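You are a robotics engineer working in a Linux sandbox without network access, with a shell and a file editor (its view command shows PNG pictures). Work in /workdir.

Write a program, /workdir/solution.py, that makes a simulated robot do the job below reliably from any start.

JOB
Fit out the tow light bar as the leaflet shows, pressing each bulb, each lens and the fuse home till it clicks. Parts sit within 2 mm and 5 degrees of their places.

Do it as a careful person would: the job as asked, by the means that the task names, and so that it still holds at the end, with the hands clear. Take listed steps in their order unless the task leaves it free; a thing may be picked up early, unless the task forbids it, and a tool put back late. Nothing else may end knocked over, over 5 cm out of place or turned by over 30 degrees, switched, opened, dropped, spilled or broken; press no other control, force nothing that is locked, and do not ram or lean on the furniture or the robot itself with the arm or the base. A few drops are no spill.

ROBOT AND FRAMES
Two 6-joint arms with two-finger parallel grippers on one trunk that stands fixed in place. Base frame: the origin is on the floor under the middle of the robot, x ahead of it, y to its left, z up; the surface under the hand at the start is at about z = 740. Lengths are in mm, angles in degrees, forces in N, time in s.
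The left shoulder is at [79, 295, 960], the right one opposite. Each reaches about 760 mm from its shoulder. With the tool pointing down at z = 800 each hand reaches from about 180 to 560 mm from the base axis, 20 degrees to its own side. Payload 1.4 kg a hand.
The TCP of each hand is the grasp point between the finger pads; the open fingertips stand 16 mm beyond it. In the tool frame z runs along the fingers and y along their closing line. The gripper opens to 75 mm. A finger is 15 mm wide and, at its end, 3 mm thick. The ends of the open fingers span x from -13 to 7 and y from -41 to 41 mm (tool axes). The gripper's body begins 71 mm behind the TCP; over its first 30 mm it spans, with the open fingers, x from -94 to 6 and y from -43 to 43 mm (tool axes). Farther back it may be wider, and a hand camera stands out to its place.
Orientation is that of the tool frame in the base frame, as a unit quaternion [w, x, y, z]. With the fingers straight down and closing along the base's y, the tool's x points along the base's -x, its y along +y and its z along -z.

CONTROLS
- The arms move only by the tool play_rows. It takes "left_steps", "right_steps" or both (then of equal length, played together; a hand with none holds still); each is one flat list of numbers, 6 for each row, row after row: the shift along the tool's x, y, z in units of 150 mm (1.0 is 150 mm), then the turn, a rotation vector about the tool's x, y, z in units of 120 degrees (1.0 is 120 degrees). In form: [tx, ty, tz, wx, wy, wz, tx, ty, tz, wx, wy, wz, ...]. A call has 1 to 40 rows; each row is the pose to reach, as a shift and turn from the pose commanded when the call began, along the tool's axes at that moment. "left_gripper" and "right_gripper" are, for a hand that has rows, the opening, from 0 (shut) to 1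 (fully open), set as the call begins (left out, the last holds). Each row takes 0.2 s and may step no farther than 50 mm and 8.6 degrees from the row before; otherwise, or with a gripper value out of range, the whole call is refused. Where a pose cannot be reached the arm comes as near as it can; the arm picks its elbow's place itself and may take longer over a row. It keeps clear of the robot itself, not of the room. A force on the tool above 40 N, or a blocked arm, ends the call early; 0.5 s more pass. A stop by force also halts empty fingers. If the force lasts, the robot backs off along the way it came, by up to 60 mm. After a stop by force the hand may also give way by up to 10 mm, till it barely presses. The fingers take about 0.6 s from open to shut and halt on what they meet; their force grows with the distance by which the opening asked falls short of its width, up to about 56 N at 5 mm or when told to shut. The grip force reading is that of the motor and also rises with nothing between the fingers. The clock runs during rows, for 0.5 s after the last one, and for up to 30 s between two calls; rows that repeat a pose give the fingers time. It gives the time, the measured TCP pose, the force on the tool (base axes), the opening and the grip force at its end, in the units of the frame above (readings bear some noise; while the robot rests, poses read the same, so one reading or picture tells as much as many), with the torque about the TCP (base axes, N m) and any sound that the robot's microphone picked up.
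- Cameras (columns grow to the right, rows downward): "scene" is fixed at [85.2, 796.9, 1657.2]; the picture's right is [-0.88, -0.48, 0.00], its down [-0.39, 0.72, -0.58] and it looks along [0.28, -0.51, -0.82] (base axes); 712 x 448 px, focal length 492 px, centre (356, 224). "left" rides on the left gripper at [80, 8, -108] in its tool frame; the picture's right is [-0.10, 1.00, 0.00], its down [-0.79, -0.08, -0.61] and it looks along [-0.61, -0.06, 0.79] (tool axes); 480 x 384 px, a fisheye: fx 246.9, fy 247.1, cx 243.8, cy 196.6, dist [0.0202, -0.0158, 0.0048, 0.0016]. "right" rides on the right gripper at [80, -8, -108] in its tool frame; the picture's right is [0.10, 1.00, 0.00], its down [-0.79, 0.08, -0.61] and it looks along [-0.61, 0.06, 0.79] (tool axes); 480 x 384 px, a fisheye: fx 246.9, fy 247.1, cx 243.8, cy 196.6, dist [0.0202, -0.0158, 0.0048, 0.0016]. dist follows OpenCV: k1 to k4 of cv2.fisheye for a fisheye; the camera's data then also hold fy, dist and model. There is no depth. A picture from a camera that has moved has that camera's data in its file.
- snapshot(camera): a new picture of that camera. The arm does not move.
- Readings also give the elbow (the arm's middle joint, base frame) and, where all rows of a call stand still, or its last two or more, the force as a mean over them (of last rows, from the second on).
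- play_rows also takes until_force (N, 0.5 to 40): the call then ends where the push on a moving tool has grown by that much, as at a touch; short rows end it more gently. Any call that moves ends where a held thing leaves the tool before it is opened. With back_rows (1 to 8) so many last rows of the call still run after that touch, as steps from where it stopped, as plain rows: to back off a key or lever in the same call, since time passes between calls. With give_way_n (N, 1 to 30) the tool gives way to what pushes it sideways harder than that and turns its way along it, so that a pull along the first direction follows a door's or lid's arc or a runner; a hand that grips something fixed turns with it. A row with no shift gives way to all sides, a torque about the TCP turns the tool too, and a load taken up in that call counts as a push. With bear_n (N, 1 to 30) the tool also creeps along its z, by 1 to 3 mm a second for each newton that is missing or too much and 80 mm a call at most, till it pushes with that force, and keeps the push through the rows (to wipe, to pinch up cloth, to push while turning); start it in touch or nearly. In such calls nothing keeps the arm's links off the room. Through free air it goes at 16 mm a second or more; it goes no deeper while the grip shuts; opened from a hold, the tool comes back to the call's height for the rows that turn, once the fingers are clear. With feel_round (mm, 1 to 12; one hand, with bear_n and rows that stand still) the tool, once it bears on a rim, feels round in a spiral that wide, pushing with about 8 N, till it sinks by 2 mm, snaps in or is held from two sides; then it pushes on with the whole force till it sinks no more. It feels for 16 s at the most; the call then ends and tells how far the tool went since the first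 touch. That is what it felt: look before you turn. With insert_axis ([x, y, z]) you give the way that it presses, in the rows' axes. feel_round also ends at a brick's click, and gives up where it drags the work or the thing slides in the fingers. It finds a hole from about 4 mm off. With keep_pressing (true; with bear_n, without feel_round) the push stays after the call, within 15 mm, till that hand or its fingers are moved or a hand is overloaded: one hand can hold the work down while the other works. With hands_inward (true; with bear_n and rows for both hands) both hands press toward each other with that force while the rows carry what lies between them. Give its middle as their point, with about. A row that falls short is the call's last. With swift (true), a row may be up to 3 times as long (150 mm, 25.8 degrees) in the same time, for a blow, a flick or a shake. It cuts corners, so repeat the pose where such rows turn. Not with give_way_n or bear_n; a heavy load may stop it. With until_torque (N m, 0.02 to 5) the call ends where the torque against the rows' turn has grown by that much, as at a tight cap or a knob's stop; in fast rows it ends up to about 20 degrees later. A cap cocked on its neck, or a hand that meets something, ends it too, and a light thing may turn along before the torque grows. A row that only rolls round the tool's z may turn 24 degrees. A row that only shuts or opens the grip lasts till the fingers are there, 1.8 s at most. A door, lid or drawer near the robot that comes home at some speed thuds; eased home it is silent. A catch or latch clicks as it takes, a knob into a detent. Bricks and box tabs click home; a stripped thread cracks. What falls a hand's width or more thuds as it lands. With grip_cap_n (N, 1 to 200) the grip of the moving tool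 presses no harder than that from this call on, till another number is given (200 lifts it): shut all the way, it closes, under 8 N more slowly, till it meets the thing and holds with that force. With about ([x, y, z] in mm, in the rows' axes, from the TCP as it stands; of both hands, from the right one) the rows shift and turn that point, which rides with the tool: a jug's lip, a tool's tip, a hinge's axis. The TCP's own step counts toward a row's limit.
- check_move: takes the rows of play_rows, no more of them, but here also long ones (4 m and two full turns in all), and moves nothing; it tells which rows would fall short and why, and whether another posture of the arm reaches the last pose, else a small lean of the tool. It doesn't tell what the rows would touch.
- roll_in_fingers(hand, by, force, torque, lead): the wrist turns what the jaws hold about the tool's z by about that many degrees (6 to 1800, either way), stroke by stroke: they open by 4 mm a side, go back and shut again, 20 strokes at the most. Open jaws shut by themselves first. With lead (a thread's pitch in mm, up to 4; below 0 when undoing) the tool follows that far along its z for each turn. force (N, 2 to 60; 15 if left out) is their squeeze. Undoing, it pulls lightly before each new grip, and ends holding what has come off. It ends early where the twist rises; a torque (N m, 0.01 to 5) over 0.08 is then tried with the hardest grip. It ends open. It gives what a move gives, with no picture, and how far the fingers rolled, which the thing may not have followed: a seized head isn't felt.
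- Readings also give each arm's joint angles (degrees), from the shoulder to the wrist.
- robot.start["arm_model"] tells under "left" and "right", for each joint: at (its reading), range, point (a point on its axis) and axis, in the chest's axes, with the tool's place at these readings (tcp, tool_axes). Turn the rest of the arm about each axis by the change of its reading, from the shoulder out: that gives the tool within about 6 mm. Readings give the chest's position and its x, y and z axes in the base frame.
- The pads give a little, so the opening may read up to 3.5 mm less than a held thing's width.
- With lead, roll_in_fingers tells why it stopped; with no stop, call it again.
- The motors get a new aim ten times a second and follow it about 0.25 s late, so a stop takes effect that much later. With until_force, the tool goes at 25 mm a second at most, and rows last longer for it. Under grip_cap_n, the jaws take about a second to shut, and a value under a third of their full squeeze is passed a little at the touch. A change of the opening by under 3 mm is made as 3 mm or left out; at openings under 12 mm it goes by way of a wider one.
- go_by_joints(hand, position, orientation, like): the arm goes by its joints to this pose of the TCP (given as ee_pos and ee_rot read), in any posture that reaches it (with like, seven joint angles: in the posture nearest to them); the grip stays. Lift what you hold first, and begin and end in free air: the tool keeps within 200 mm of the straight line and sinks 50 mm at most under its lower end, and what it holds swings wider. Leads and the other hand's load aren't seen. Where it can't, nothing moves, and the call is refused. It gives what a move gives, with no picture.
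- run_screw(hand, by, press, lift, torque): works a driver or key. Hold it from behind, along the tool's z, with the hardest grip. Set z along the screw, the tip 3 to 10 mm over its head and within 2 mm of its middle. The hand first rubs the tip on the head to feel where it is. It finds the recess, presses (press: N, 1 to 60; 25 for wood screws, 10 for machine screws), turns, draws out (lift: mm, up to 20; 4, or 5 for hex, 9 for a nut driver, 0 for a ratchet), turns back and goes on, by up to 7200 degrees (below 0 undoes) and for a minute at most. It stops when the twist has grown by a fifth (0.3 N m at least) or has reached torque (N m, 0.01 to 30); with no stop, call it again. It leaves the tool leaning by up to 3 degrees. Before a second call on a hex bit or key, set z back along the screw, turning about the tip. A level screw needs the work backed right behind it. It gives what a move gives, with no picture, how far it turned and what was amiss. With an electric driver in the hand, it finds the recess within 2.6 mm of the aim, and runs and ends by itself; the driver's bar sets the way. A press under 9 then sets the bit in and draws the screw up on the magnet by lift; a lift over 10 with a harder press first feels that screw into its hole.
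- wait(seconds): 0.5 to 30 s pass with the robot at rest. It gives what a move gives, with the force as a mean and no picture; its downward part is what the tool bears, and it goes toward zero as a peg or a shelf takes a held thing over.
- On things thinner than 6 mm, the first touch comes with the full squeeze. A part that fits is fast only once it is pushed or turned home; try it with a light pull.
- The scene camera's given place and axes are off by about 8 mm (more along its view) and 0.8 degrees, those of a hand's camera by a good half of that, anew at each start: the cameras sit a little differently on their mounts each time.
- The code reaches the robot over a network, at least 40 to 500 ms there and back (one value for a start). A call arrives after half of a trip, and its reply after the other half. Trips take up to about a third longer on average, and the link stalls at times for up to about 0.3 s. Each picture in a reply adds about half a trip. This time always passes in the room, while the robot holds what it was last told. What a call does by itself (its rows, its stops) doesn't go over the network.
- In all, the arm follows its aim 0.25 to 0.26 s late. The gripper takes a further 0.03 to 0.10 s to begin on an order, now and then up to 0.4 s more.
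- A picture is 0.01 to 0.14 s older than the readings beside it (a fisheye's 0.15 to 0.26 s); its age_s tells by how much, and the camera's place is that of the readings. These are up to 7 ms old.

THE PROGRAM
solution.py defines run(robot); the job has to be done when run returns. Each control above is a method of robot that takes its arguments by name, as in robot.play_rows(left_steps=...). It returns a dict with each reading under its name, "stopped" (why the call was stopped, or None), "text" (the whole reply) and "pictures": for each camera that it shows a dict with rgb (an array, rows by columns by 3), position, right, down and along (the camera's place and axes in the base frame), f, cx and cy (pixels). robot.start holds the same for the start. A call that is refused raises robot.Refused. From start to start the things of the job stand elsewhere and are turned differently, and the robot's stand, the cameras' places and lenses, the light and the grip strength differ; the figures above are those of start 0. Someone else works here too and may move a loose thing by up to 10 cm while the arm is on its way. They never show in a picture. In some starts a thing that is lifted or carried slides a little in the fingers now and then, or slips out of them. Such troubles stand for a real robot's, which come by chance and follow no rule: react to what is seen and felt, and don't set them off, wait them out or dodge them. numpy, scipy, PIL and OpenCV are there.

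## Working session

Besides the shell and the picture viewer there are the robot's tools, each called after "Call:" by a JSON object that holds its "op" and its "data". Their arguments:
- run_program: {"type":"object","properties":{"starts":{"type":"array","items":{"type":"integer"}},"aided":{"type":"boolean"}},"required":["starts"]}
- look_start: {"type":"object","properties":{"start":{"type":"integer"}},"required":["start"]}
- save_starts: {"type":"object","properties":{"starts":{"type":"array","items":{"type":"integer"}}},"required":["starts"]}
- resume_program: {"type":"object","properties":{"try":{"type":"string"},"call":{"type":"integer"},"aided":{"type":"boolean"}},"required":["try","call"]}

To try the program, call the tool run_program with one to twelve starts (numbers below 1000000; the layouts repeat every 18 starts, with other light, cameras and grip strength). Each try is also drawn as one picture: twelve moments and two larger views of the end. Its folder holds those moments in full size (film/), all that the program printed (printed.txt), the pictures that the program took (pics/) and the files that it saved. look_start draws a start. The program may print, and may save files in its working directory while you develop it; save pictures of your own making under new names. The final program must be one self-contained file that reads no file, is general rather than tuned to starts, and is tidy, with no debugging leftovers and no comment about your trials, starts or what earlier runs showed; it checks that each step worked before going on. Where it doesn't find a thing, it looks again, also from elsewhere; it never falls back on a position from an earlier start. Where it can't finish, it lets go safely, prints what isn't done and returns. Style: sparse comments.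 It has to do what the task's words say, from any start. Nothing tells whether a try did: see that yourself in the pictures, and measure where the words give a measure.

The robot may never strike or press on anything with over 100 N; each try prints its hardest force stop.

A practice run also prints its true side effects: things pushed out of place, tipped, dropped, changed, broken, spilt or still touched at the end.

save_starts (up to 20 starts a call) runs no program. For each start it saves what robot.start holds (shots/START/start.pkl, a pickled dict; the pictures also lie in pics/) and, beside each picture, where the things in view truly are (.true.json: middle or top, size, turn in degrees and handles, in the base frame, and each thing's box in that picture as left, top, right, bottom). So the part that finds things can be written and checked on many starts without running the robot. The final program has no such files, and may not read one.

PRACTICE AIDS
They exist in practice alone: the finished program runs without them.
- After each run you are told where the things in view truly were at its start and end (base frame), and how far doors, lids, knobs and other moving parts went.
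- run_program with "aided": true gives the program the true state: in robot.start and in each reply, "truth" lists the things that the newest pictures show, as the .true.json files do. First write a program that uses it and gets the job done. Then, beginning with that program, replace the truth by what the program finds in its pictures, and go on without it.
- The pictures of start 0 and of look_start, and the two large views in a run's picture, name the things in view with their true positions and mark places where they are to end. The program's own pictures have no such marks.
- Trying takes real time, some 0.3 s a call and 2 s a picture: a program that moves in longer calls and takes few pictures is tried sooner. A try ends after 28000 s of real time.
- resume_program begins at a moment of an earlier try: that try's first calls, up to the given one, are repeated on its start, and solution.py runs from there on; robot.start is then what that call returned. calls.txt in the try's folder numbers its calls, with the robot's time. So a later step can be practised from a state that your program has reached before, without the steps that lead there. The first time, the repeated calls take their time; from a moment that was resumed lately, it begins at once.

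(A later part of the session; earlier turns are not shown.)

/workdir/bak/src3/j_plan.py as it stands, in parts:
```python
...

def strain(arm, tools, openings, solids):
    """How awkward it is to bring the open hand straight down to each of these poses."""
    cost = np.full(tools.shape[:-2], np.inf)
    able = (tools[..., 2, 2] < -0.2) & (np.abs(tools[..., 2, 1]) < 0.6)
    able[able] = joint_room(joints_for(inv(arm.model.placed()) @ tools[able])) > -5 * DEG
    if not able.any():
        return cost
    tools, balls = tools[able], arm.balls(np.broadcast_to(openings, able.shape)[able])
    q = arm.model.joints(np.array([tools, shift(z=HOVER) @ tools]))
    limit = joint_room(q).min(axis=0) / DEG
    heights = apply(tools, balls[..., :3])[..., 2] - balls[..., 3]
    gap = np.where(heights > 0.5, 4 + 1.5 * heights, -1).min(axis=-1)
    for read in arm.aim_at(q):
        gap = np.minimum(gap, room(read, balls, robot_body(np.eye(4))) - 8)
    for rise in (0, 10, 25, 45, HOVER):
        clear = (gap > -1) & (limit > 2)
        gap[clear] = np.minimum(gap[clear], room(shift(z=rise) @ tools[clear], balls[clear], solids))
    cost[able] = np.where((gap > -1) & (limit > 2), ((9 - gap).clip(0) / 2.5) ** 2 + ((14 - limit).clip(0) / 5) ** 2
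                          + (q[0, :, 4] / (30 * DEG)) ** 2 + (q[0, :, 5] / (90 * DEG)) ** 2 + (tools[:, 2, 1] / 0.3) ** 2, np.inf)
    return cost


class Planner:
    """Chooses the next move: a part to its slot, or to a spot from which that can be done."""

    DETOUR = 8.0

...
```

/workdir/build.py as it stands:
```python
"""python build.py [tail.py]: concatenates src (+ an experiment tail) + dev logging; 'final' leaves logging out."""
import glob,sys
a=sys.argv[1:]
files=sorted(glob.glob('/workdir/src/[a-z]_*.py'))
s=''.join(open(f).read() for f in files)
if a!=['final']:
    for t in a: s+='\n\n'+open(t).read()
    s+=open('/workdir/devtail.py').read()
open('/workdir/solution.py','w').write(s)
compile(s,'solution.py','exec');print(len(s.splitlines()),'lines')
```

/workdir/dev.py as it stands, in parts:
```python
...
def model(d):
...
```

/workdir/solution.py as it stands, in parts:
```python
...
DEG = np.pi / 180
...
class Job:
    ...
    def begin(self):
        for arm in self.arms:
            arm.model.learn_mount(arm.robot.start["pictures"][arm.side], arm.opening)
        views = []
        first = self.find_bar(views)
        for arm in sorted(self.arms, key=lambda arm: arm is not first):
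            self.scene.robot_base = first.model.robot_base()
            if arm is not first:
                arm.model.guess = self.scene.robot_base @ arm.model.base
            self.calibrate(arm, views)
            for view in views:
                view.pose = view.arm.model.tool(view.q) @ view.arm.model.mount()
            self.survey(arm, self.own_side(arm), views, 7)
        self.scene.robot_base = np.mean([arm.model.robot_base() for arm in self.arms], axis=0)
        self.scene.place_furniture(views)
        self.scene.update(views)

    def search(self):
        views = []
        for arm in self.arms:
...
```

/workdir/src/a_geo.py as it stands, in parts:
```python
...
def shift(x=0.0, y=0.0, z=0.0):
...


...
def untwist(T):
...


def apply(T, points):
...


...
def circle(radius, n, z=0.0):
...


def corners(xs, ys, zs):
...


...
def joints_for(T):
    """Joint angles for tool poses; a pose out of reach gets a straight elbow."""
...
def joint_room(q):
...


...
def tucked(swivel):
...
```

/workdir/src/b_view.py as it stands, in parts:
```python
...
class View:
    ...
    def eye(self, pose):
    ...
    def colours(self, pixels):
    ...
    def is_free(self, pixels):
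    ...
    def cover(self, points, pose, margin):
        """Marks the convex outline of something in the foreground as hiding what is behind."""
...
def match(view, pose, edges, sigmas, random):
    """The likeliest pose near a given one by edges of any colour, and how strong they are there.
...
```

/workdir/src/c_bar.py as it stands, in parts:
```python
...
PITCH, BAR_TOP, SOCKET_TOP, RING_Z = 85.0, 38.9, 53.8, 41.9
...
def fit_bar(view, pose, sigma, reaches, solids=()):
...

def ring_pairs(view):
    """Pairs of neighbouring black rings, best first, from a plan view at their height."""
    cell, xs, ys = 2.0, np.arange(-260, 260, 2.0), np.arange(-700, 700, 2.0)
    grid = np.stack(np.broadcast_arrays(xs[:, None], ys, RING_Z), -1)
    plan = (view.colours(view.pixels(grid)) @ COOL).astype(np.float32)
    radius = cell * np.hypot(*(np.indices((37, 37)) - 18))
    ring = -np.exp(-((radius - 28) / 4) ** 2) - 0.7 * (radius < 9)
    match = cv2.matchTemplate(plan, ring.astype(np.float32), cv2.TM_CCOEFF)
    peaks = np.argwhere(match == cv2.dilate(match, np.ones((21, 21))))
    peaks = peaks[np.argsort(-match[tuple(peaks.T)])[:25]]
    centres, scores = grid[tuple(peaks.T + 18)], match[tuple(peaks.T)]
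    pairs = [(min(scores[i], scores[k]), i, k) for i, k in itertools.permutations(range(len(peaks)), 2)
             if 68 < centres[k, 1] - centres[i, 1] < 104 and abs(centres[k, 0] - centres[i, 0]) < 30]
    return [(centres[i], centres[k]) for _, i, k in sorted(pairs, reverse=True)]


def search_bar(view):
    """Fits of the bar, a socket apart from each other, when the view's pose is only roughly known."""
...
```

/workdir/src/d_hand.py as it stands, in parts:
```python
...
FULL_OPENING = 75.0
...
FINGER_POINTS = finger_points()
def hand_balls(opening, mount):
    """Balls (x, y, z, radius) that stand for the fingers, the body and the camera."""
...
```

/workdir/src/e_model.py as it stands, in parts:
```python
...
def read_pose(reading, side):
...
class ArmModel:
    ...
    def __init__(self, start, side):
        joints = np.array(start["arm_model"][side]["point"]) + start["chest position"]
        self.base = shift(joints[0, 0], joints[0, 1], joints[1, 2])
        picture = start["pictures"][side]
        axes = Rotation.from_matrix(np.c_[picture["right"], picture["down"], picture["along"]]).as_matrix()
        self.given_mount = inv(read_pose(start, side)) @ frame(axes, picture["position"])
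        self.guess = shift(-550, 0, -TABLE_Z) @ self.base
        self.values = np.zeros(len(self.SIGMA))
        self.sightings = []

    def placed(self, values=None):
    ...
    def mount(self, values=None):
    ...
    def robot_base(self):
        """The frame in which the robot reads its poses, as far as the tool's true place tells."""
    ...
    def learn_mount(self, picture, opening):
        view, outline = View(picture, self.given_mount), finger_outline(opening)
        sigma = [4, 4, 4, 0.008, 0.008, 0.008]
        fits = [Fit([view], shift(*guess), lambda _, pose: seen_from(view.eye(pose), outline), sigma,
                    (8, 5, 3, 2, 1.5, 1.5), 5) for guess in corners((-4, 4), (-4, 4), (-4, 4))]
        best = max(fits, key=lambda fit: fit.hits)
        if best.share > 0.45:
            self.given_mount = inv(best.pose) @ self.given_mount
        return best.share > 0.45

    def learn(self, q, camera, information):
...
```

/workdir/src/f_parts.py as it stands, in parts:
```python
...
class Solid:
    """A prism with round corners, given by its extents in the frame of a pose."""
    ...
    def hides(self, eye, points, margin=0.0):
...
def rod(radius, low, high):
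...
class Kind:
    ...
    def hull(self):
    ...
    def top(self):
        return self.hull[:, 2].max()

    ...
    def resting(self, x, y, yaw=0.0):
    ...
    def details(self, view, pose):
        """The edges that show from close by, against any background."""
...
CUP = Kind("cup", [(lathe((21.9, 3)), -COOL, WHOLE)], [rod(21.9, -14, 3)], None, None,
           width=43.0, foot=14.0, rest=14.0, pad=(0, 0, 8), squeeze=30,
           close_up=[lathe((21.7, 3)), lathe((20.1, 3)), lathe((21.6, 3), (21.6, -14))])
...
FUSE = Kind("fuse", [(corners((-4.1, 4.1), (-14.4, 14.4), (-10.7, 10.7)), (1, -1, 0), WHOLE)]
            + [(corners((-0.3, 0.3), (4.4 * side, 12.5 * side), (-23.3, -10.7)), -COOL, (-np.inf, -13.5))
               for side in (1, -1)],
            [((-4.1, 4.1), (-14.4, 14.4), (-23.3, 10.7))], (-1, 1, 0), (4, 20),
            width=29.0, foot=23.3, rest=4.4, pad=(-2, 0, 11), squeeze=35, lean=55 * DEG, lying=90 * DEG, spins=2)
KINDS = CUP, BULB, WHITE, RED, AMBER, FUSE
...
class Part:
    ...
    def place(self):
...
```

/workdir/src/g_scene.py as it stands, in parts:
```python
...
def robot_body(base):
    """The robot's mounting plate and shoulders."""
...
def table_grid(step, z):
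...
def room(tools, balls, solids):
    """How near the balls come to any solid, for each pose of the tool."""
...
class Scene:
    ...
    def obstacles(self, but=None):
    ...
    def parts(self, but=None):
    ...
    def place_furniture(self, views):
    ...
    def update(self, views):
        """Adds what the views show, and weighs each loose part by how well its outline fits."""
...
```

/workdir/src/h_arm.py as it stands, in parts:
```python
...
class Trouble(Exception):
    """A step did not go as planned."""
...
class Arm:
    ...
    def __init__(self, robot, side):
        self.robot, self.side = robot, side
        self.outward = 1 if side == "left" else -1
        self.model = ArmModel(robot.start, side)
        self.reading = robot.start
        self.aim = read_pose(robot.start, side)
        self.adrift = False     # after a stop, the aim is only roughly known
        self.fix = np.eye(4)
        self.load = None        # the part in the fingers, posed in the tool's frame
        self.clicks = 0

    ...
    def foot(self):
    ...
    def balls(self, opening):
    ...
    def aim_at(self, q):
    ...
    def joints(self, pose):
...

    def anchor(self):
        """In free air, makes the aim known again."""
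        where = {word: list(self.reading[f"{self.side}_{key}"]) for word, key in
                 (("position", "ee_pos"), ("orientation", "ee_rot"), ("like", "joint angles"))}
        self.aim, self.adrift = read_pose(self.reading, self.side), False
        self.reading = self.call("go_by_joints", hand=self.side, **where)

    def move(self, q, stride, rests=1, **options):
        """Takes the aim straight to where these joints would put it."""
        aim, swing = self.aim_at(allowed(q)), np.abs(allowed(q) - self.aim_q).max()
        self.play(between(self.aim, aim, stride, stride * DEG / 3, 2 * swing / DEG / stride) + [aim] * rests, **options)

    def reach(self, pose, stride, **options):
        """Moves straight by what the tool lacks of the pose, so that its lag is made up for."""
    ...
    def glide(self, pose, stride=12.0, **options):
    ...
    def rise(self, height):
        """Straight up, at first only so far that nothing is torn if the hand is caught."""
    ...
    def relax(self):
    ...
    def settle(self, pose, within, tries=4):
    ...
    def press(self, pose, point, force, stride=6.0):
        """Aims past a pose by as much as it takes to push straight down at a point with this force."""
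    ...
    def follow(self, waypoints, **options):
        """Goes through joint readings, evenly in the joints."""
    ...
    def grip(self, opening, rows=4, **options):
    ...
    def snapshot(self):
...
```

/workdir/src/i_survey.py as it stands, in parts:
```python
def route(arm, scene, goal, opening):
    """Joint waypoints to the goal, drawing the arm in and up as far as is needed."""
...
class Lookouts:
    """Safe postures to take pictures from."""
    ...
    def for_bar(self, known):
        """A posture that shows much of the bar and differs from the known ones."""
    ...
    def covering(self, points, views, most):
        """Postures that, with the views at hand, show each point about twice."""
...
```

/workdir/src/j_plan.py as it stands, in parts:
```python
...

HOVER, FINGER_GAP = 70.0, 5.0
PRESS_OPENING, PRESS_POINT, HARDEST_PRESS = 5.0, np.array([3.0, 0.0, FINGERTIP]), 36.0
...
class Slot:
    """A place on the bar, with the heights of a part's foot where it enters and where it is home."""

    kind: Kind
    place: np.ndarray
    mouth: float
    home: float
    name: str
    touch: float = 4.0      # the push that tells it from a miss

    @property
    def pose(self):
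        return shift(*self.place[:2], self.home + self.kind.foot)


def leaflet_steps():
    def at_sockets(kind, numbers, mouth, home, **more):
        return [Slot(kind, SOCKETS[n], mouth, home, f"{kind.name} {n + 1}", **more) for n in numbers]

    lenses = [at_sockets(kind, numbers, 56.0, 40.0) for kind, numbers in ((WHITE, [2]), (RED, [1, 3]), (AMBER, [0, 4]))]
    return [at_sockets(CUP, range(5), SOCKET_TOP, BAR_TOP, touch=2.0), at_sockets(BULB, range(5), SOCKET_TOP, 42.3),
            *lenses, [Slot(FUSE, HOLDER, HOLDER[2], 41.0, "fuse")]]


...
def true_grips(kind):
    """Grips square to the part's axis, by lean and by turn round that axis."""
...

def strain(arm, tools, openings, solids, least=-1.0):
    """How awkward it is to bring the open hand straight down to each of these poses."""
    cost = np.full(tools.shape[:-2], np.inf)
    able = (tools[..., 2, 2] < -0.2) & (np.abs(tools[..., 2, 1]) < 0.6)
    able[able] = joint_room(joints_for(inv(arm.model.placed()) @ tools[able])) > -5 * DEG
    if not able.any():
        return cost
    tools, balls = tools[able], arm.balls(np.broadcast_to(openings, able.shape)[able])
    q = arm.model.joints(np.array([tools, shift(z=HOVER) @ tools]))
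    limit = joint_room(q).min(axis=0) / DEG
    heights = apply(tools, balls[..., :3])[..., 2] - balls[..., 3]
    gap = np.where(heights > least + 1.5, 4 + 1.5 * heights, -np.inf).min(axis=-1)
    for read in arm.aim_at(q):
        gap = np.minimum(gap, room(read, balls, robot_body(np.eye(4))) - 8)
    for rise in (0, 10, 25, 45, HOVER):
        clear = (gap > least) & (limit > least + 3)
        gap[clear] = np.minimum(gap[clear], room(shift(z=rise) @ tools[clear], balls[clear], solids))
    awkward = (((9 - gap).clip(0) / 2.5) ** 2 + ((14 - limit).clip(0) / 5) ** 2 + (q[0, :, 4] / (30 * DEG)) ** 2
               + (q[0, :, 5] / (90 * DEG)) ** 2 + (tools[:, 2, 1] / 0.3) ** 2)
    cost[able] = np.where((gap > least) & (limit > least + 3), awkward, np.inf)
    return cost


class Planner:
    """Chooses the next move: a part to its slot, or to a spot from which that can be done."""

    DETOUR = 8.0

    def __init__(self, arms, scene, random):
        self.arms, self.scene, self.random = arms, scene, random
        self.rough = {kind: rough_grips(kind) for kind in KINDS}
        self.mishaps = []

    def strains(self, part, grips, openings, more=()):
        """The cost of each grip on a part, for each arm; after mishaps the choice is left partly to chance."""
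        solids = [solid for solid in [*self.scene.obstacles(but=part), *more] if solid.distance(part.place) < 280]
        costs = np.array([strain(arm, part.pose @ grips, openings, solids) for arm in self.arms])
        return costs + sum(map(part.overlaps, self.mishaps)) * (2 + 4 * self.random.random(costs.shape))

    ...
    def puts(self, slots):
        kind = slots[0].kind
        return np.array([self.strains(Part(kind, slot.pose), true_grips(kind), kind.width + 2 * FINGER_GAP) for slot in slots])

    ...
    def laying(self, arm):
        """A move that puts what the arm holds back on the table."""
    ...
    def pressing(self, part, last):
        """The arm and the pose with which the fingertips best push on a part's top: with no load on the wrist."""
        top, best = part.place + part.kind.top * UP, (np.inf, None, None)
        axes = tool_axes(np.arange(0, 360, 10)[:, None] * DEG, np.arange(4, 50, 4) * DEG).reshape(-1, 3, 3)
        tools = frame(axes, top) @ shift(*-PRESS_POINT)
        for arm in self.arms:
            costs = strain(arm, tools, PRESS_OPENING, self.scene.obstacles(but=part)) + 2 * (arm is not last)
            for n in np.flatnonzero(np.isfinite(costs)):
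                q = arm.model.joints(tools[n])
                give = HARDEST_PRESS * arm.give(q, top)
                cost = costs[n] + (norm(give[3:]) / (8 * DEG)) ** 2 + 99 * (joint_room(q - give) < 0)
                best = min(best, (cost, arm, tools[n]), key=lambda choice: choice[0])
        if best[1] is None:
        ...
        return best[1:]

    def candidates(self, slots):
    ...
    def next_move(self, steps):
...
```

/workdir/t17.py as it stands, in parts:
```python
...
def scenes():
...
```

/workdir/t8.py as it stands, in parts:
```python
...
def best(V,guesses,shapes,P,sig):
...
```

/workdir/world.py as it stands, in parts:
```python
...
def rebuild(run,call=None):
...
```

```bash
cd /workdir; python - <<'E'
import re
def sub(path,a,b,n=1):
    s=open(path).read();assert s.count(a)>=1,(path,a);open(path,'w').write(s.replace(a,b,n))
p='src/h_arm.py'
s=open(p).read()
i=s.index('    def anchor(self):');j=s.index('    def move(self, q')
open(p,'w').write(s[:i]+s[j:])
sub(p,'''        self.fix = np.eye(4)
        aims, q = [], self.aim_q
''','''        if self.adrift:
            self.aim, self.adrift = read_pose(self.reading, self.side), False
        self.fix = np.eye(4)
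        aims, q = [], self.aim_q
''')
sub(p,"# after a stop, the aim is only roughly known","# after a stop, the aim is only roughly known till the hand is in free air")
p='src/j_plan.py'
sub(p,'''    touch: float = 4.0      # the push that tells it from a miss
''','''    touch: float = 4.0      # the push that tells it from a miss
    drop: float = 3.0       # from how far above its home the part is let go
''')
sub(p,"touch=2.0)","touch=2.0, drop=7.0)")
sub(p,'''        return np.array([self.strains(Part(kind, slot.pose), true_grips(kind), kind.width + 2 * FINGER_GAP) for slot in slots])''',
'''        return np.array([self.strains(Part(kind, shift(z=slot.drop) @ slot.pose), true_grips(kind), kind.width + 2 * FINGER_GAP)
                         for slot in slots])''')
p='src/c_bar.py'
s=open(p).read()
s=s.replace('''def ring_pairs(view):''','''def is_covered(view, socket):
    """Whether the white floor round a socket is hidden by the dark mirror of a cup."""
    floor = socket + np.vstack([circle(radius, 36, BAR_TOP) for radius in (14, 17, 20)])
    floor = floor[~Solid(shift(*socket), *rod(11, 0, SOCKET_TOP + 1)).hides(view.pose[:3, 3], floor, 2)]
    inside, around = (view.colours(pixels[view.is_free(pixels)])[:, 2]
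                      for pixels in map(view.pixels, (floor, socket + circle(35, 48, BAR_TOP))))
    return min(len(inside), len(around)) > 15 and np.mean(inside < 0.3 * np.percentile(around, 75)) > 0.1


def ring_pairs(view):''')
open(p,'w').write(s)
E
cat > src/k_job.py <<'E'


# ----------------------------------------------------------------- the job

PARKED_SWIVEL = 65 * DEG
CLEAR_OF_RING = RING_Z + 9.0


def note(*words):
    pass


class Job:
    def __init__(self, robot):
        self.arms = [Arm(robot, "left"), Arm(robot, "right")]
        self.scene = Scene(self.arms[0].model.robot_base())
        self.random = np.random.default_rng(1)
        self.planner = Planner(self.arms, self.scene, self.random)
        self.steps = leaflet_steps()
        self.place = np.zeros(3)    # where the part being handled was last known to be
        self.clicks = 0             # those heard before it came to the bar

    # Getting about

    def park(self, arm):
        parked = tucked(arm.outward * PARKED_SWIVEL)
        if np.abs(arm.q - parked).max() > 8 * DEG:
            known = arm.model.sightings
            arm.follow(route(arm, self.scene, parked, arm.opening) if known else [tucked(arm.q[0]), parked])

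    def go(self, arm, q, opening=FULL_OPENING):
        self.park(self.arms[arm is self.arms[0]])
        waypoints = route(arm, self.scene, q, arm.opening if arm.load else max(opening, arm.opening))
        arm.follow(waypoints, opening=None if arm.load else opening)

    def look(self, arm):
        """A view, with the arm's pose corrected by the bar where that shows."""
        view = arm.look()
        solids = self.scene.parts()
        if arm.load:
            solids += [Solid(arm.pose @ arm.load.pose, *body) for body in arm.load.kind.bodies]
        fit = fit_bar(view, np.eye(4), [2, 2, 2, 0.005, 0.005, 0.005], (5, 3, 2, 1.5), solids)
        note("bar", fit.hits, fit.share, apply(fit.pose, arm.pose[None, :3, 3])[0] - arm.pose[:3, 3])
        if fit.hits > 60 and fit.share > 0.4:
            view.pose = inv(fit.pose) @ view.pose
            arm.model.learn(arm.q, view.pose, fit.information)
            arm.fix = view.pose @ inv(arm.model.tool(arm.q) @ arm.model.mount())
        return view

    # Finding things

    def sight_bar(self, arm, views):
        """Looks for the bar with an arm whose errors are not yet known."""
        view = arm.look()
        views.append(view)
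        fit, rival = sorted(search_bar(view), key=lambda fit: abs(fit.pose[1, 3]) if arm.model.sightings else -fit.hits)[:2]
        note("sight", arm.side, fit.hits, fit.share, rival.hits, fit.pose[:3, 3])
        if fit.hits < 80 or fit.share < 0.45:
            return False
        if arm.model.sightings or rival.hits < 0.87 * fit.hits:
            arm.model.learn(arm.q, inv(fit.pose) @ view.pose, fit.information)
        else:
            arm.model.guess = inv(fit.pose) @ arm.model.guess
        return True

    def find_bar(self, views):
        for swivel, arm in itertools.product((-20, 10, -50, -35, -5, 30), self.arms):
            self.park(self.arms[arm is self.arms[0]])
            arm.follow([tucked(arm.q[0]), tucked(arm.outward * swivel * DEG)], opening=FULL_OPENING)
            arm.model.learn_mount(arm.snapshot(), arm.opening)
            if self.sight_bar(arm, views):
                return arm
        raise Trouble("the bar is not in sight")

    def calibrate(self, arm, views):
        for _ in range(16):
            if len(arm.model.sightings) >= 7:
                return
            known = [arm.q] + [sighting[0] for sighting in arm.model.sightings]
            self.go(arm, Lookouts(arm, self.scene, self.random).for_bar(known))
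            if not arm.model.mount_known:
                arm.model.learn_mount(arm.snapshot(), arm.opening)
            self.sight_bar(arm, views)
        if len(arm.model.sightings) < 3:
            raise Trouble(f"the {arm.side} camera does not make out the bar")

    def survey(self, arm, points, views, most):
        for q in Lookouts(arm, self.scene, self.random).covering(points, views, most):
            self.go(arm, q)
            views.append(self.look(arm))

    def own_side(self, arm):
        points = np.vstack([table_grid(35.0, 8).reshape(-1, 3), corners((-58, 50), range(-280, 231, 12), (8,))])
        return points[(points[:, 0] < 240) & (arm.outward * (points[:, 1] - self.scene.robot_base[1, 3]) > -40)]

    def begin(self):
        for arm in self.arms:
            arm.model.learn_mount(arm.robot.start["pictures"][arm.side], arm.opening)
        views = []
        first = self.find_bar(views)
        for arm in sorted(self.arms, key=lambda arm: arm is not first):
            self.scene.robot_base = first.model.robot_base()
            if not arm.model.sightings and arm is not first:
                arm.model.guess = self.scene.robot_base @ arm.model.base
            self.calibrate(arm, views)
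            for view in views:
                view.pose = view.arm.model.tool(view.q) @ view.arm.model.mount()
            self.survey(arm, self.own_side(arm), views, 7)
        self.scene.robot_base = np.mean([arm.model.robot_base() for arm in self.arms], axis=0)
        self.scene.place_furniture(views)
        self.scene.update(views)

    def search(self):
        views = []
        for arm in self.arms:
            self.survey(arm, self.own_side(arm), views, 9)
        self.scene.place_furniture(views)
        self.scene.update(views)

    def inspect(self, arm, place, radius, most):
        views = []
        self.survey(arm, np.r_[place[:2], 8] + np.vstack([circle(r, 12) for r in (radius, radius / 2)]), views, most)
        self.scene.update(views)

    # Taking and putting down

    def check_load(self, arm, view=None):
        """Makes sure that the part is still held, and sees how."""
        load = arm.load
        self.place = (arm.pose @ load.pose)[:3, 3]
        if arm.opening < 0.6 * load.kind.width:
            arm.load = None
            raise Trouble(f"lost the {load.kind.name}")
        if view is not None:
            view = copy.copy(view)
            view.pose = arm.model.mount()
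            pose, strength = match(view, load.pose, load.kind.details(view, load.pose), load.kind.slack, self.random)
            note("held", strength, pose[:3, 3] - load.place, untwist(pose @ inv(load.pose))[3:] / DEG)
            load.pose = pose

    def hover(self, move):
        """Comes over the part, and sees that it lies as planned and has room round it."""
        arm, part, scene = move.arm, move.part, self.scene
        planned, above = part.pose, arm.model.joints(shift(z=HOVER) @ part.pose @ move.grip)
        self.go(arm, above)
        scene.update([self.look(arm)])
        note("hover", part.belief, 100 * part.clarity)
        if part in scene.loose and part.clarity < 0.2 and not part.on_bar:
            self.inspect(arm, part.place, 25, 2)
            self.go(arm, above)
            self.look(arm)
        if part not in scene.loose or norm((part.pose - planned)[:3, 3]) > 15:
            raise Trouble(f"the {part.kind.name} is no longer there")
        note("take", (part.pose - planned)[:3, 3], part.belief, 100 * part.clarity)
        if np.isinf(strain(arm, part.pose[None] @ move.grip, move.opening, scene.obstacles(but=part), self.planner.least - 1.5)):
            raise Trouble(f"no room to take the {part.kind.name} this way")

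    def take(self, move):
        arm, part = move.arm, move.part
        self.place = part.place
        self.hover(move)
        tool = part.pose @ move.grip
        arm.glide(shift(z=HOVER - 10) @ tool, opening=move.opening)
        for height, within in ((28, 1.5), (0, 0.9)):
            arm.glide(shift(z=height) @ tool, 8.0)
            arm.settle(shift(z=height) @ tool, within)
        note("at", (arm.pose - tool)[:3, 3])
        if norm((arm.pose - tool)[:3, 3]) > 4:
            raise Trouble(f"the fingers do not get round the {part.kind.name}")
        arm.grip(0, 7, grip_cap_n=part.kind.squeeze)
        note("width", arm.opening)
        if not move.width - 5 < arm.opening < move.opening - 2 * FINGER_GAP + 2:
            raise Trouble(f"the {part.kind.name} is not between the fingers as it should be")
        held = inv(arm.pose) @ part.pose
        held[1, 3] = inv(move.grip)[1, 3]
        self.scene.loose.remove(part)
        arm.load = Part(part.kind, held)
        arm.rise(30)
        self.check_load(arm, arm.look() if move.slot else None)
        arm.glide(shift(z=HOVER) @ tool)

    def release(self, arm):
        """Lets go of the load, and leaves it upward."""
        part = Part(arm.load.kind, arm.pose @ arm.load.pose, 1.0)
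        arm.grip(arm.opening + 2 * FINGER_GAP + 2)
        arm.load, self.place = None, part.place
        arm.rise(HOVER - 5)

    def set_down(self, move):
        arm, kind = move.arm, move.arm.load.kind
        tool = move.goal @ inv(arm.load.pose)
        self.go(arm, arm.model.joints(shift(z=HOVER) @ tool))
        self.check_load(arm)
        view = self.look(arm)
        view.cover(kind.hull, arm.pose @ arm.load.pose, 8)
        self.scene.update([view])
        if room(tool[None], arm.balls(move.opening), self.scene.obstacles())[0] < 2:
            raise Trouble("the spot is taken")
        arm.glide(shift(z=12) @ tool)
        arm.glide(tool, 4.0)
        arm.settle(tool, 1.5, 2)
        self.release(arm)
        self.scene.loose.append(Part(kind, kind.resting(*move.goal[:2, 3], Part(kind, move.goal).yaw), 1.0))
        arm.grip(FULL_OPENING)
        self.scene.update([self.look(arm)])

    # Fitting

    def enter(self, move):
        """Feels for the slot's mouth by touches, each where the mouth most likely is. Gives the goal as found."""
        arm, slot = move.arm, move.slot
        mouth = np.r_[slot.place[:2], slot.mouth]
        offsets = corners(np.arange(-6, 6.1, 0.5), np.arange(-6, 6.1, 0.5), (0,))
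        odds = (1 + (norm(offsets, axis=1) / 2.2) ** 2 + (offsets @ arm.pose[:3, 1] / 2.2) ** 2) ** -2

        def over(height):
            return shift(*offset) @ shift(z=slot.mouth + height - slot.home) @ move.goal @ inv(arm.load.pose)

        def nearness(points):
            return np.exp(-0.5 * (norm((offsets[:, None] - points)[..., :2], axis=-1).min(axis=1) / 1.1) ** 2)

        for _ in range(12):
            offset, contacts = offsets[np.argmax(odds)], []
            arm.glide(over(6), 5.0)
            arm.settle(over(4), 0.7)
            above = arm.aim_q
            for _ in range(12):
                height = arm.foot[2] - slot.mouth
                arm.glide(over(height - 4), 2.0)
                note(" step", offset[:2], arm.foot - mouth, arm.reading[arm.side + "_ft_force"])
                if arm.foot[2] < slot.mouth - 5.5 - 0.5 * max(arm.push, 0):
                    return shift(*(arm.foot - mouth)[:2]) @ move.goal
                contacts = [point for point in contacts if point[2] < arm.foot[2] - slot.mouth + 1] + [arm.foot - mouth]
                if arm.push > slot.touch and arm.foot[2] > slot.mouth + height - 2:
                    break
            note("touch", offset[:2], arm.foot - mouth, arm.push)
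            odds *= (1 - 0.9 * nearness(np.array(contacts))) * (1 - 0.4 * nearness(offset[None]))
            arm.move(above, 6.0, rests=0)
            arm.glide(over(12), 6.0)
            self.check_load(arm, arm.look())
        raise Trouble(f"{slot.name} does not go in")

    def insert(self, move):
        """Sets the load into its slot, with the fingers staying above the seal."""
        arm, slot = move.arm, move.slot

        def tool_at(height, goal=move.goal):
            return shift(z=height - slot.home) @ goal @ inv(arm.load.pose)

        self.go(arm, arm.model.joints(tool_at(slot.home + HOVER)))
        self.check_load(arm)
        if slot.kind.width < 50:
            arm.glide(tool_at(slot.mouth + 18))
        self.check_load(arm, self.look(arm))
        if slot.kind.width > 50:
            arm.settle(tool_at(slot.home + 55), 1.5)
        goal = self.enter(move)
        lowest = apply(tool_at(0), hand_balls(arm.opening, arm.model.mount())[:len(FINGER_POINTS), :3])[:, 2].min()
        depth = max(slot.home + slot.drop, CLEAR_OF_RING - lowest)
        for _ in range(4):
            if arm.foot[2] < depth + 1.5 or arm.push > 3:
                break
            arm.glide(tool_at(max(depth, arm.foot[2] - 6), goal), 3.0)
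        if arm.push > 1.5:
            arm.press(arm.pose, arm.foot, 0.5)
        note("end", depth, arm.foot - slot.place * (1, 1, 0), arm.push)
        self.release(arm)

    def press_home(self, part, last):
        """Pushes on the part's top with the fingertips, harder and harder till it clicks."""
        arm, tool = self.planner.pressing(part, last)
        top = tool[:3] @ np.r_[PRESS_POINT, 1]

        def tip():
            return arm.pose[:3] @ np.r_[PRESS_POINT, 1]

        self.go(arm, arm.model.joints(shift(z=40) @ tool), PRESS_OPENING)
        self.look(arm)
        arm.glide(shift(z=16) @ tool)
        arm.settle(shift(z=12) @ tool, 1.2, 2)
        arm.reach(shift(z=-12) @ tool, 4.0)
        height = tip()[2] - top[2]
        note("contact", arm.side, np.arccos(-tool[2, 2]) / DEG, tip() - top, arm.push)
        for force in np.arange(8, HARDEST_PRESS + 1, 4) if -7 < height < 14 else ():
            if self.has_clicked() or tip()[2] < top[2] - 18 or norm((tip() - top)[:2]) > 12:
                break
            arm.press(shift(z=tip()[2] - top[2]) @ tool, top, force)
            note(" press", force, tip() - top, arm.reading[arm.side + "_ft_force"], self.has_clicked())
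        arm.press(arm.pose, top, 0.0, 12.0)
        arm.rise(HOVER - 20)
        if height > -7:
            part.pose = shift(z=np.clip(height, 0, 8) * (not self.has_clicked())) @ part.pose
        return height > -7

    def has_clicked(self):
        return sum(arm.clicks for arm in self.arms) > self.clicks

    def find_cup(self, part, arm):
        """Sees whether a cup is on the socket, and how it sits."""
        above = arm.q
        for _ in range(2):
            view = self.look(arm)
            if is_covered(view, part.place * (1, 1, 0)):
                sigmas = [(1, 1, 1, 0.03, 0.03, 0.01), (2, 2, 3, 0.15, 0.15, 0.01)]
                pose, strength = match(view, part.pose, CUP.details(view, part.pose), sigmas, self.random)
                note("seated", strength, pose[:3, 3] - part.place, np.arccos(pose[2, 2]) / DEG)
                if pose[2, 3] > part.place[2] + 4 or pose[2, 2] < np.cos(8 * DEG):
                    part.pose = pose
                return True
            self.go(arm, Lookouts(arm, self.scene, self.random).covering(part.place + circle(20, 12), [], 1)[0])
        return False

    def finish(self, slot, arm):
        """Sees to it that what was left at a slot is home; if it is not, it counts as loose again."""
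        part = Part(slot.kind, slot.pose, 1.5)
        self.scene.fitted.append(part)
        if slot.kind is CUP:
            there = self.attempt(self.find_cup, part, arm)
            if there and np.allclose(part.pose, slot.pose):
                return True
        else:
            for _ in range(2):
                there = self.attempt(self.press_home, part, arm)
                if self.has_clicked():
                    return True
                if there is False:
                    break
                self.planner.mishaps.append(copy.copy(part))
        self.scene.fitted.remove(part)
        if there is not False:
            self.scene.loose.append(part)
        note("TROUBLE", slot.name, "is not home", there)
        self.attempt(self.inspect, arm, slot.place, 110, 3)
        return False

    # The work

    def carry(self, move):
        self.take(move)
        (self.insert if move.slot else self.set_down)(move)
        return True

    def get_clear(self, arm):
        """Frees the hand after trouble. A part that is down in a slot, or stuck, is left where it is."""
        arm.relax()
        if arm.load:
            self.check_load(arm)
            if any(slot.holds(arm.foot) for slot in self.steps[0]):
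                self.release(arm)
        elif arm.opening < FULL_OPENING - 6 and arm.pose[2, 3] < 75:
            arm.grip(arm.opening + 2 * FINGER_GAP)
        for _ in range(4):
            if arm.pose[2, 3] < 120:
                arm.reach(shift(z=min(35, 135 - arm.pose[2, 3])) @ arm.pose, 8.0)
        if arm.load:
            self.check_load(arm, arm.look())
            self.set_down(self.planner.laying(arm))

    def attempt(self, step, *arguments):
        """Gives what the step gives; after trouble, None, with both hands empty and clear."""
        try:
            return step(*arguments)
        except Trouble as trouble:
            note("TROUBLE", trouble)
        for arm in self.arms:
            for tries_left in range(4, -1, -1):
                try:
                    self.get_clear(arm)
                    break
                except Trouble as trouble:
                    note("TROUBLE", "in recovery:", trouble)
                    if not tries_left:
                        raise

    def advance(self):
        """Makes one move, and tells whether it filled a slot."""
        slots, move = self.steps[0], self.planner.next_move(self.steps)
        if move.part is None:
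            note("TROUBLE", "none to be had", slots[0].kind.name)
            self.attempt(self.search)
            return False
        note("MOVE", move.part.kind.name, move.part.place, move.arm.side, move.cost, move.slot.name if move.slot else move.goal[:3, 3], np.arccos(-(move.goal @ move.grip)[2, 2]) / DEG)
        self.clicks = sum(arm.clicks for arm in self.arms)
        carried = self.attempt(self.carry, move)
        if not carried:
            self.planner.mishaps.append(copy.copy(move.part))
        for slot in slots:
            if norm((slot.place - self.place)[:2]) < 15:
                if move.part in self.scene.loose:
                    self.scene.loose.remove(move.part)
                if self.finish(slot, move.arm):
                    slots.remove(slot)
                    return True
        if not carried:
            self.attempt(self.inspect, move.arm, self.place, 110, 3)
        return False

    def work(self):
        if not any(self.attempt(self.begin) for _ in range(3)):
            raise Trouble("the table could not be surveyed")
        while self.steps:
            if not any(self.advance() for _ in range(12)):
                raise Trouble(f"no {self.steps[0][0].kind.name} could be fitted")
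            self.steps = [slots for slots in self.steps if slots]


def run(robot):
    job = Job(robot)
    try:
        job.work()
    except Trouble as trouble:
        print("Stopped:", trouble)
        print("Not fitted:", ", ".join(slot.name for slots in job.steps for slot in slots))
    for arm in job.arms:
        try:
            job.park(arm)
        except Trouble as trouble:
            print("Not parked:", trouble)
E
python - <<'E'
def sub(path,a,b,n=1):
    s=open(path).read();assert s.count(a)>=1,(path,a);open(path,'w').write(s.replace(a,b,n))
p='/workdir/src/k_job.py'
sub(p,'''        self.scene.place_furniture(views)
        self.scene.update(views)

    def search''','''        self.scene.place_furniture(views)
        self.scene.update(views)
        return True

    def search''')
p='/workdir/src/e_model.py'
sub(p,"        self.guess = shift(-550","        self.mount_known = False\n        self.guess = shift(-550")
sub(p,'''            self.given_mount = inv(best.pose) @ self.given_mount
        return best.share > 0.45
''','''            self.given_mount, self.mount_known = inv(best.pose) @ self.given_mount, True
''')
p='/workdir/src/j_plan.py'
sub(p,'''        return shift(*self.place[:2], self.home + self.kind.foot)
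''','''        return shift(*self.place[:2], self.home + self.kind.foot)

    def holds(self, foot):
        return norm((foot - self.place)[:2]) < 8 and foot[2] < self.mouth - 5
''')
sub(p,"        self.mishaps = []\n","        self.mishaps = []\n        self.least = -1.0       # the least room that a grip may leave\n")
sub(p,"strain(arm, part.pose @ grips, openings, solids) for arm","strain(arm, part.pose @ grips, openings, solids, self.least) for arm")
E
grep -n "def laying" -B2 -A14 src/j_plan.py | head -5; python - <<'E'
import sys; sys.path.insert(0,'/workdir')
from dev import *
for k in KINDS: print(k.name,k.top,k.foot)
E
```

```text
166-        return min(moves, key=lambda move: move.cost)
167-
168:    def laying(self, arm):
169-        """A move that puts what the arm holds back on the table."""
170-        kind, grip = arm.load.kind, inv(arm.load.pose)
cup 3.0 14.0
bulb 14.8 30.5
white lens 39.2 16.0
red lens 39.2 16.0
amber lens 39.2 16.0
fuse 10.7 23.3
```

```bash
cd /workdir; python - <<'E'
def sub(path,a,b,n=1):
    s=open(path).read();assert s.count(a)>=1,(path,a);open(path,'w').write(s.replace(a,b,n))
sub('src/f_parts.py',"return self.hull[:, 2].max()","return max(body[2][1] for body in self.bodies)")
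p='src/j_plan.py'
sub(p,'''        for arm in self.arms:
            costs = strain(arm, tools, PRESS_OPENING, self.scene.obstacles(but=part)) + 2 * (arm is not last)
            for n in''','''        for arm, costs in zip(self.arms, self.strains(part, inv(part.pose) @ tools, PRESS_OPENING)):
            for n in''')
sub(p,"cost = costs[n] + (norm","cost = costs[n] + 2 * (arm is not last) + (norm")
p='src/k_job.py'
sub(p,"if -7 < height < 14","if -5 < height < 14")
sub(p,'''        if height > -7:
            part.pose = shift(z=np.clip(height, 0, 8) * (not self.has_clicked())) @ part.pose
        return height > -7
''','''        return height > -5
''')
sub(p,'''        if slot.kind is CUP:
            there = self.attempt(self.find_cup, part, arm)
            if there and np.allclose(part.pose, slot.pose):
                return True
        else:
            for _ in range(2):
                there = self.attempt(self.press_home, part, arm)
                if self.has_clicked():
                    return True
                if there is False:
                    break
                self.planner.mishaps.append(copy.copy(part))
''','''        for _ in range(2):
            there = self.attempt(self.find_cup if slot.kind is CUP else self.press_home, part, arm)
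            if there and np.allclose(part.pose, slot.pose) if slot.kind is CUP else self.has_clicked():
                return True
            if there is False:
                break
            self.planner.mishaps.append(copy.copy(part))
''')
E
cat > t18.py <<'E'
from world import *
run=sys.argv[1];arms,sc=rebuild(run)
for p in sc.loose:
    if abs(p.place[0]-float(sys.argv[2]))<15 and abs(p.place[1]-float(sys.argv[3]))<15: part=p
print(part.kind.name,part.place,part.yaw/DEG,'base',sc.robot_base[:3,3],'leaflet',sc.leaflet[:2,3],'rack',sc.rack[:2,3])
pl=Planner(arms,sc,np.random.default_rng(0))
g,w,o,r=pl.rough[part.kind]
for least in(-1,-2.5,-4,-6):
    pl.least=least;c=pl.strains(part,g,o)+r;a,n=np.unravel_index(c.argmin(),c.shape);T=part.pose@g[n]
    print(least,np.isfinite(c).sum(1),c.min(),a,'w',w[n],o[n],'z',T[:3,2],'y',T[:3,1],'q',arms[a].model.joints(T)/DEG)
for arm in arms:
    T=part.pose@g;q=arm.model.joints(T);lim=np.minimum(joint_room(q),joint_room(arm.model.joints(shift(z=HOVER)@T)))/DEG;b=arm.balls(o)
    gap=np.min([room(shift(z=h)@T,b,sc.obstacles(but=part)) for h in(0,10,25,45)],axis=0)
    print(arm.side,'reachable',(lim>2).sum(),'clear',(gap>-1).sum(),'best gap among reachable',gap[lim>2].max() if (lim>2).any() else None,'best lim among clear',lim[gap>-1].max())
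    for n in np.argsort(-np.minimum(gap,lim-2))[:4]: print('   ',w[n],o[n],'z',T[n,:3,2],'y',T[n,:3,1],gap[n].round(1),lim[n].round(1))
E
python t18.py 018_start13 55 113
```

```text
bulb [ 55.   113.5   12.44] 60.719297651450276 base [-556.19   15.09 -747.49] leaflet [115.  92.] rack [-117.  -22.]
-1 [0 0] inf 0 w 25 35.0 z [-0.57 -0.53 -0.62] y [-0.23  0.83 -0.5 ] q [ -10.26   -5.1     0.93 -120.04  -38.11    3.17]
-2.5 [0 0] inf 0 w 25 35.0 z [-0.57 -0.53 -0.62] y [-0.23  0.83 -0.5 ] q [ -10.26   -5.1     0.93 -120.04  -38.11    3.17]
-4 [2 2] 25.729000583653068 0 w 25 35.0 z [ 0.4  -0.14 -0.91] y [-0.26  0.93 -0.26] q [-18.05  21.98 -35.6  -48.11  -0.34 -33.74]
-6 [7 5] 25.729000583653068 0 w 25 35.0 z [ 0.4  -0.14 -0.91] y [-0.26  0.93 -0.26] q [-18.05  21.98 -35.6  -48.11  -0.34 -33.74]
left reachable 594 clear 36 best gap among reachable -2.6554826408393097 best lim among clear -8.957835391492036
    25 35.0 z [ 0.4  -0.14 -0.91] y [-0.26  0.93 -0.26] -2.7 19.7
    25 35.0 z [ 0.62  0.37 -0.69] y [-0.26  0.93  0.26] -3.4 25.6
    25 35.0 z [ 0.45  0.13 -0.88] y [-0.27  0.96 -0.  ] -4.2 9.3
    25 35.0 z [ 0.33 -0.41 -0.85] y [-0.23  0.83 -0.5 ] -4.7 24.4
right reachable 146 clear 37 best gap among reachable -2.0891975929285564 best lim among clear -8.434619674023548
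    25 35.0 z [ 0.46  0.55 -0.7 ] y [-0.23  0.83  0.5 ] -2.1 7.8
    25 35.0 z [ 0.62  0.37 -0.69] y [-0.26  0.93  0.26] -3.4 18.8
    25 35.0 z [ 0.46  0.55 -0.7 ] y [-0.23  0.83  0.5 ] -4.7 13.0
    25 35.0 z [ 0.5   0.51 -0.69] y [-0.49  0.83  0.26] -5.3 12.0
```

```bash
cd /workdir; python - <<'E'
def sub(path,a,b,n=1):
    s=open(path).read();assert s.count(a)>=1,(path,a);open(path,'w').write(s.replace(a,b,n))
p='src/j_plan.py'
s=open(p).read()
i=s.index('def strain(');j=s.index('class Planner')
s=s[:i]+'''def strain(arm, tools, openings, solids):
    """How awkward it is to bring the open hand straight down to each of these poses; grazing is a last resort."""
    cost = np.full(tools.shape[:-2], np.inf)
    able = (tools[..., 2, 2] < -0.2) & (np.abs(tools[..., 2, 1]) < 0.6)
    able[able] = joint_room(joints_for(inv(arm.model.placed()) @ tools[able])) > -5 * DEG
    if not able.any():
        return cost
    tools, balls = tools[able], arm.balls(np.broadcast_to(openings, able.shape)[able])
    q = arm.model.joints(np.array([tools, shift(z=HOVER) @ tools]))
    limit = joint_room(q).min(axis=0) / DEG
    heights = (apply(tools, balls[..., :3])[..., 2] - balls[..., 3]).min(axis=-1)
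    gap = np.where((heights > -1) & (limit > 0), 4 + 1.5 * heights, -np.inf)
    for read in arm.aim_at(q):
        gap[room(read, balls, robot_body(np.eye(4))) < 7] = -np.inf
        gap = np.minimum(gap, room(read, balls, robot_body(np.eye(4))) - 8)
    for rise in (0, 10, 25, 45, HOVER):
        clear = gap > -GRAZE
        gap[clear] = np.minimum(gap[clear], room(shift(z=rise) @ tools[clear], balls[clear], solids))
    awkward = (((9 - gap).clip(0) / 2.5) ** 2 + ((14 - limit).clip(0) / 5) ** 2 + (q[0, :, 4] / (30 * DEG)) ** 2
               + (q[0, :, 5] / (90 * DEG)) ** 2 + (tools[:, 2, 1] / 0.3) ** 2
               + 5 * ((-gap).clip(0) + (2 - limit).clip(0) + (0.5 - heights).clip(0)))
    cost[able] = np.where(gap > -GRAZE, awkward, np.inf)
    return cost


'''+s[j:]
s=s.replace('''        gap[room(read, balls, robot_body(np.eye(4))) < 7] = -np.inf
        gap = np.minimum(gap, room(read, balls, robot_body(np.eye(4))) - 8)
''','''        to_robot = room(read, balls, robot_body(np.eye(4))) - 8
        gap = np.where(to_robot > -1, np.minimum(gap, to_robot), -np.inf)
''')
s=s.replace("HOVER, FINGER_GAP = 70.0, 5.0","HOVER, FINGER_GAP, GRAZE = 70.0, 5.0, 5.0")
s=s.replace("        self.least = -1.0       # the least room that a grip may leave\n","").replace("solids, self.least)","solids)")
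open(p,'w').write(s)
sub('src/k_job.py',"if np.isinf(strain(arm, part.pose[None] @ move.grip, move.opening, scene.obstacles(but=part), self.planner.least - 1.5)):","if strain(arm, part.pose[None] @ move.grip, move.opening, scene.obstacles(but=part)) > move.cost + 8:")
E
cat > t19.py <<'E'
from t17 import *
SC=scenes()
for n in sorted(SC):
    arms,sc=SC[n]();pl=Planner(arms,sc,np.random.default_rng(0));fence=[];out=[]
    for slots in leaflet_steps():
        fence+=[s for slot in slots for s in Part(slot.kind,slot.pose).solids()]
        g,_,o,r=pl.rough[slots[0].kind]
        for part in pl.candidates(slots):
            now,later=((pl.strains(part,g,o,m)+r).min() for m in((),fence))
            if later>9: out.append(f'{part.kind.name[:3]}({part.place[0]:.0f},{part.place[1]:.0f}) {now:.0f}/{later:.0f}')
    print(n,' '.join(out),flush=True)
E
time python t19.py
```

```text
0 cup(78,-208) 11/11 bul(-65,43) 10/10
1 
2 bul(58,-32) 15/15
3 red(65,47) 1/15
4 
5 bul(52,-61) 13/13
6 bul(62,11) 9/14
8 bul(57,-38) 15/15
9 
10 
11 
12 
13 bul(55,113) 39/39
14 fus(77,-69) 9/inf
15 
16 
real	2m30.430s
user	2m29.791s
sys	0m0.673s
```

```bash
cd /workdir; tail -12 runs/018_start2/log.txt | cut -c1-140; python - <<'E'
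from t17 import *
arms,sc=rebuild('018_start2');pl=Planner(arms,sc,np.random.default_rng(0))
fence=[s for slots in leaflet_steps() for slot in slots for s in Part(slot.kind,slot.pose).solids()]
for p in sc.loose:
    if p.kind is FUSE:
        g,w,o,r=pl.rough[FUSE]
        for m in((),fence):
            c=pl.strains(p,g,o,m)+r;a,n=np.unravel_index(c.argmin(),c.shape);T=p.pose@g[n];print(p.place,p.yaw/DEG,c.min(),np.sort(c.ravel())[:8],a,w[n],o[n],T[:3,2])
ST=load('runs/018_start2/states.pkl');print([(n,P[:3,3],Part(FUSE,P).yaw/DEG) for n,P in ST[max(ST)]['loose']])
E
```

```text
1496 bar 0 0.00 [0.0 0.0 0.0]
1499 bar 27 0.77 [-0.2 -0.3 0.2]
1502 bar 0 0.00 [0.0 0.0 0.0]
1504 bar 67 0.72 [1.5 -0.1 -0.1]
1506 bar 0 0.00 [0.0 0.0 0.0]
1509 bar 95 0.57 [-0.9 0.6 0.9]
1511 bar 51 0.67 [-1.5 0.2 -0.3]
1513 bar 0 0.00 [0.0 0.0 0.0]
1515 bar 100 0.68 [-0.4 0.6 1.1]
1517 bar 39 0.63 [-0.2 0.3 0.2]
1519 bar 124 0.69 [0.3 0.8 0.3]
1519 TROUBLE no fuse to be had
[  88.41 -159.27    4.16] 38.86117781012372 1.1193960015392734 [1.12 1.14 1.62 1.62 1.84 2.12 2.15 2.25] 1 29 39.0 [ 0.36  0.3  -0.88]
[  88.41 -159.27    4.16] 38.86117781012372 1.140158968569531 [1.14 2.15 2.29 2.49 2.61 2.69 3.53 4.68] 1 29 43.366145507172945 [ 0.42  0.21 -0.88]
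[('fuse', array([  88.77, -159.43,    2.8 ]), np.float64(39.202182871405235))]
```

```bash
cd /workdir; python build.py; python -m pyflakes solution.py 2>&1 | head; head -5 fake.py
cp -r src bak/src4
```

```text
1771 lines
python3.13: No module named pyflakes
"""Offline smoke test with a kinematic fake robot that shows the start pictures."""
import pickle,numpy as np
class Replay:
    class Refused(Exception): pass
```

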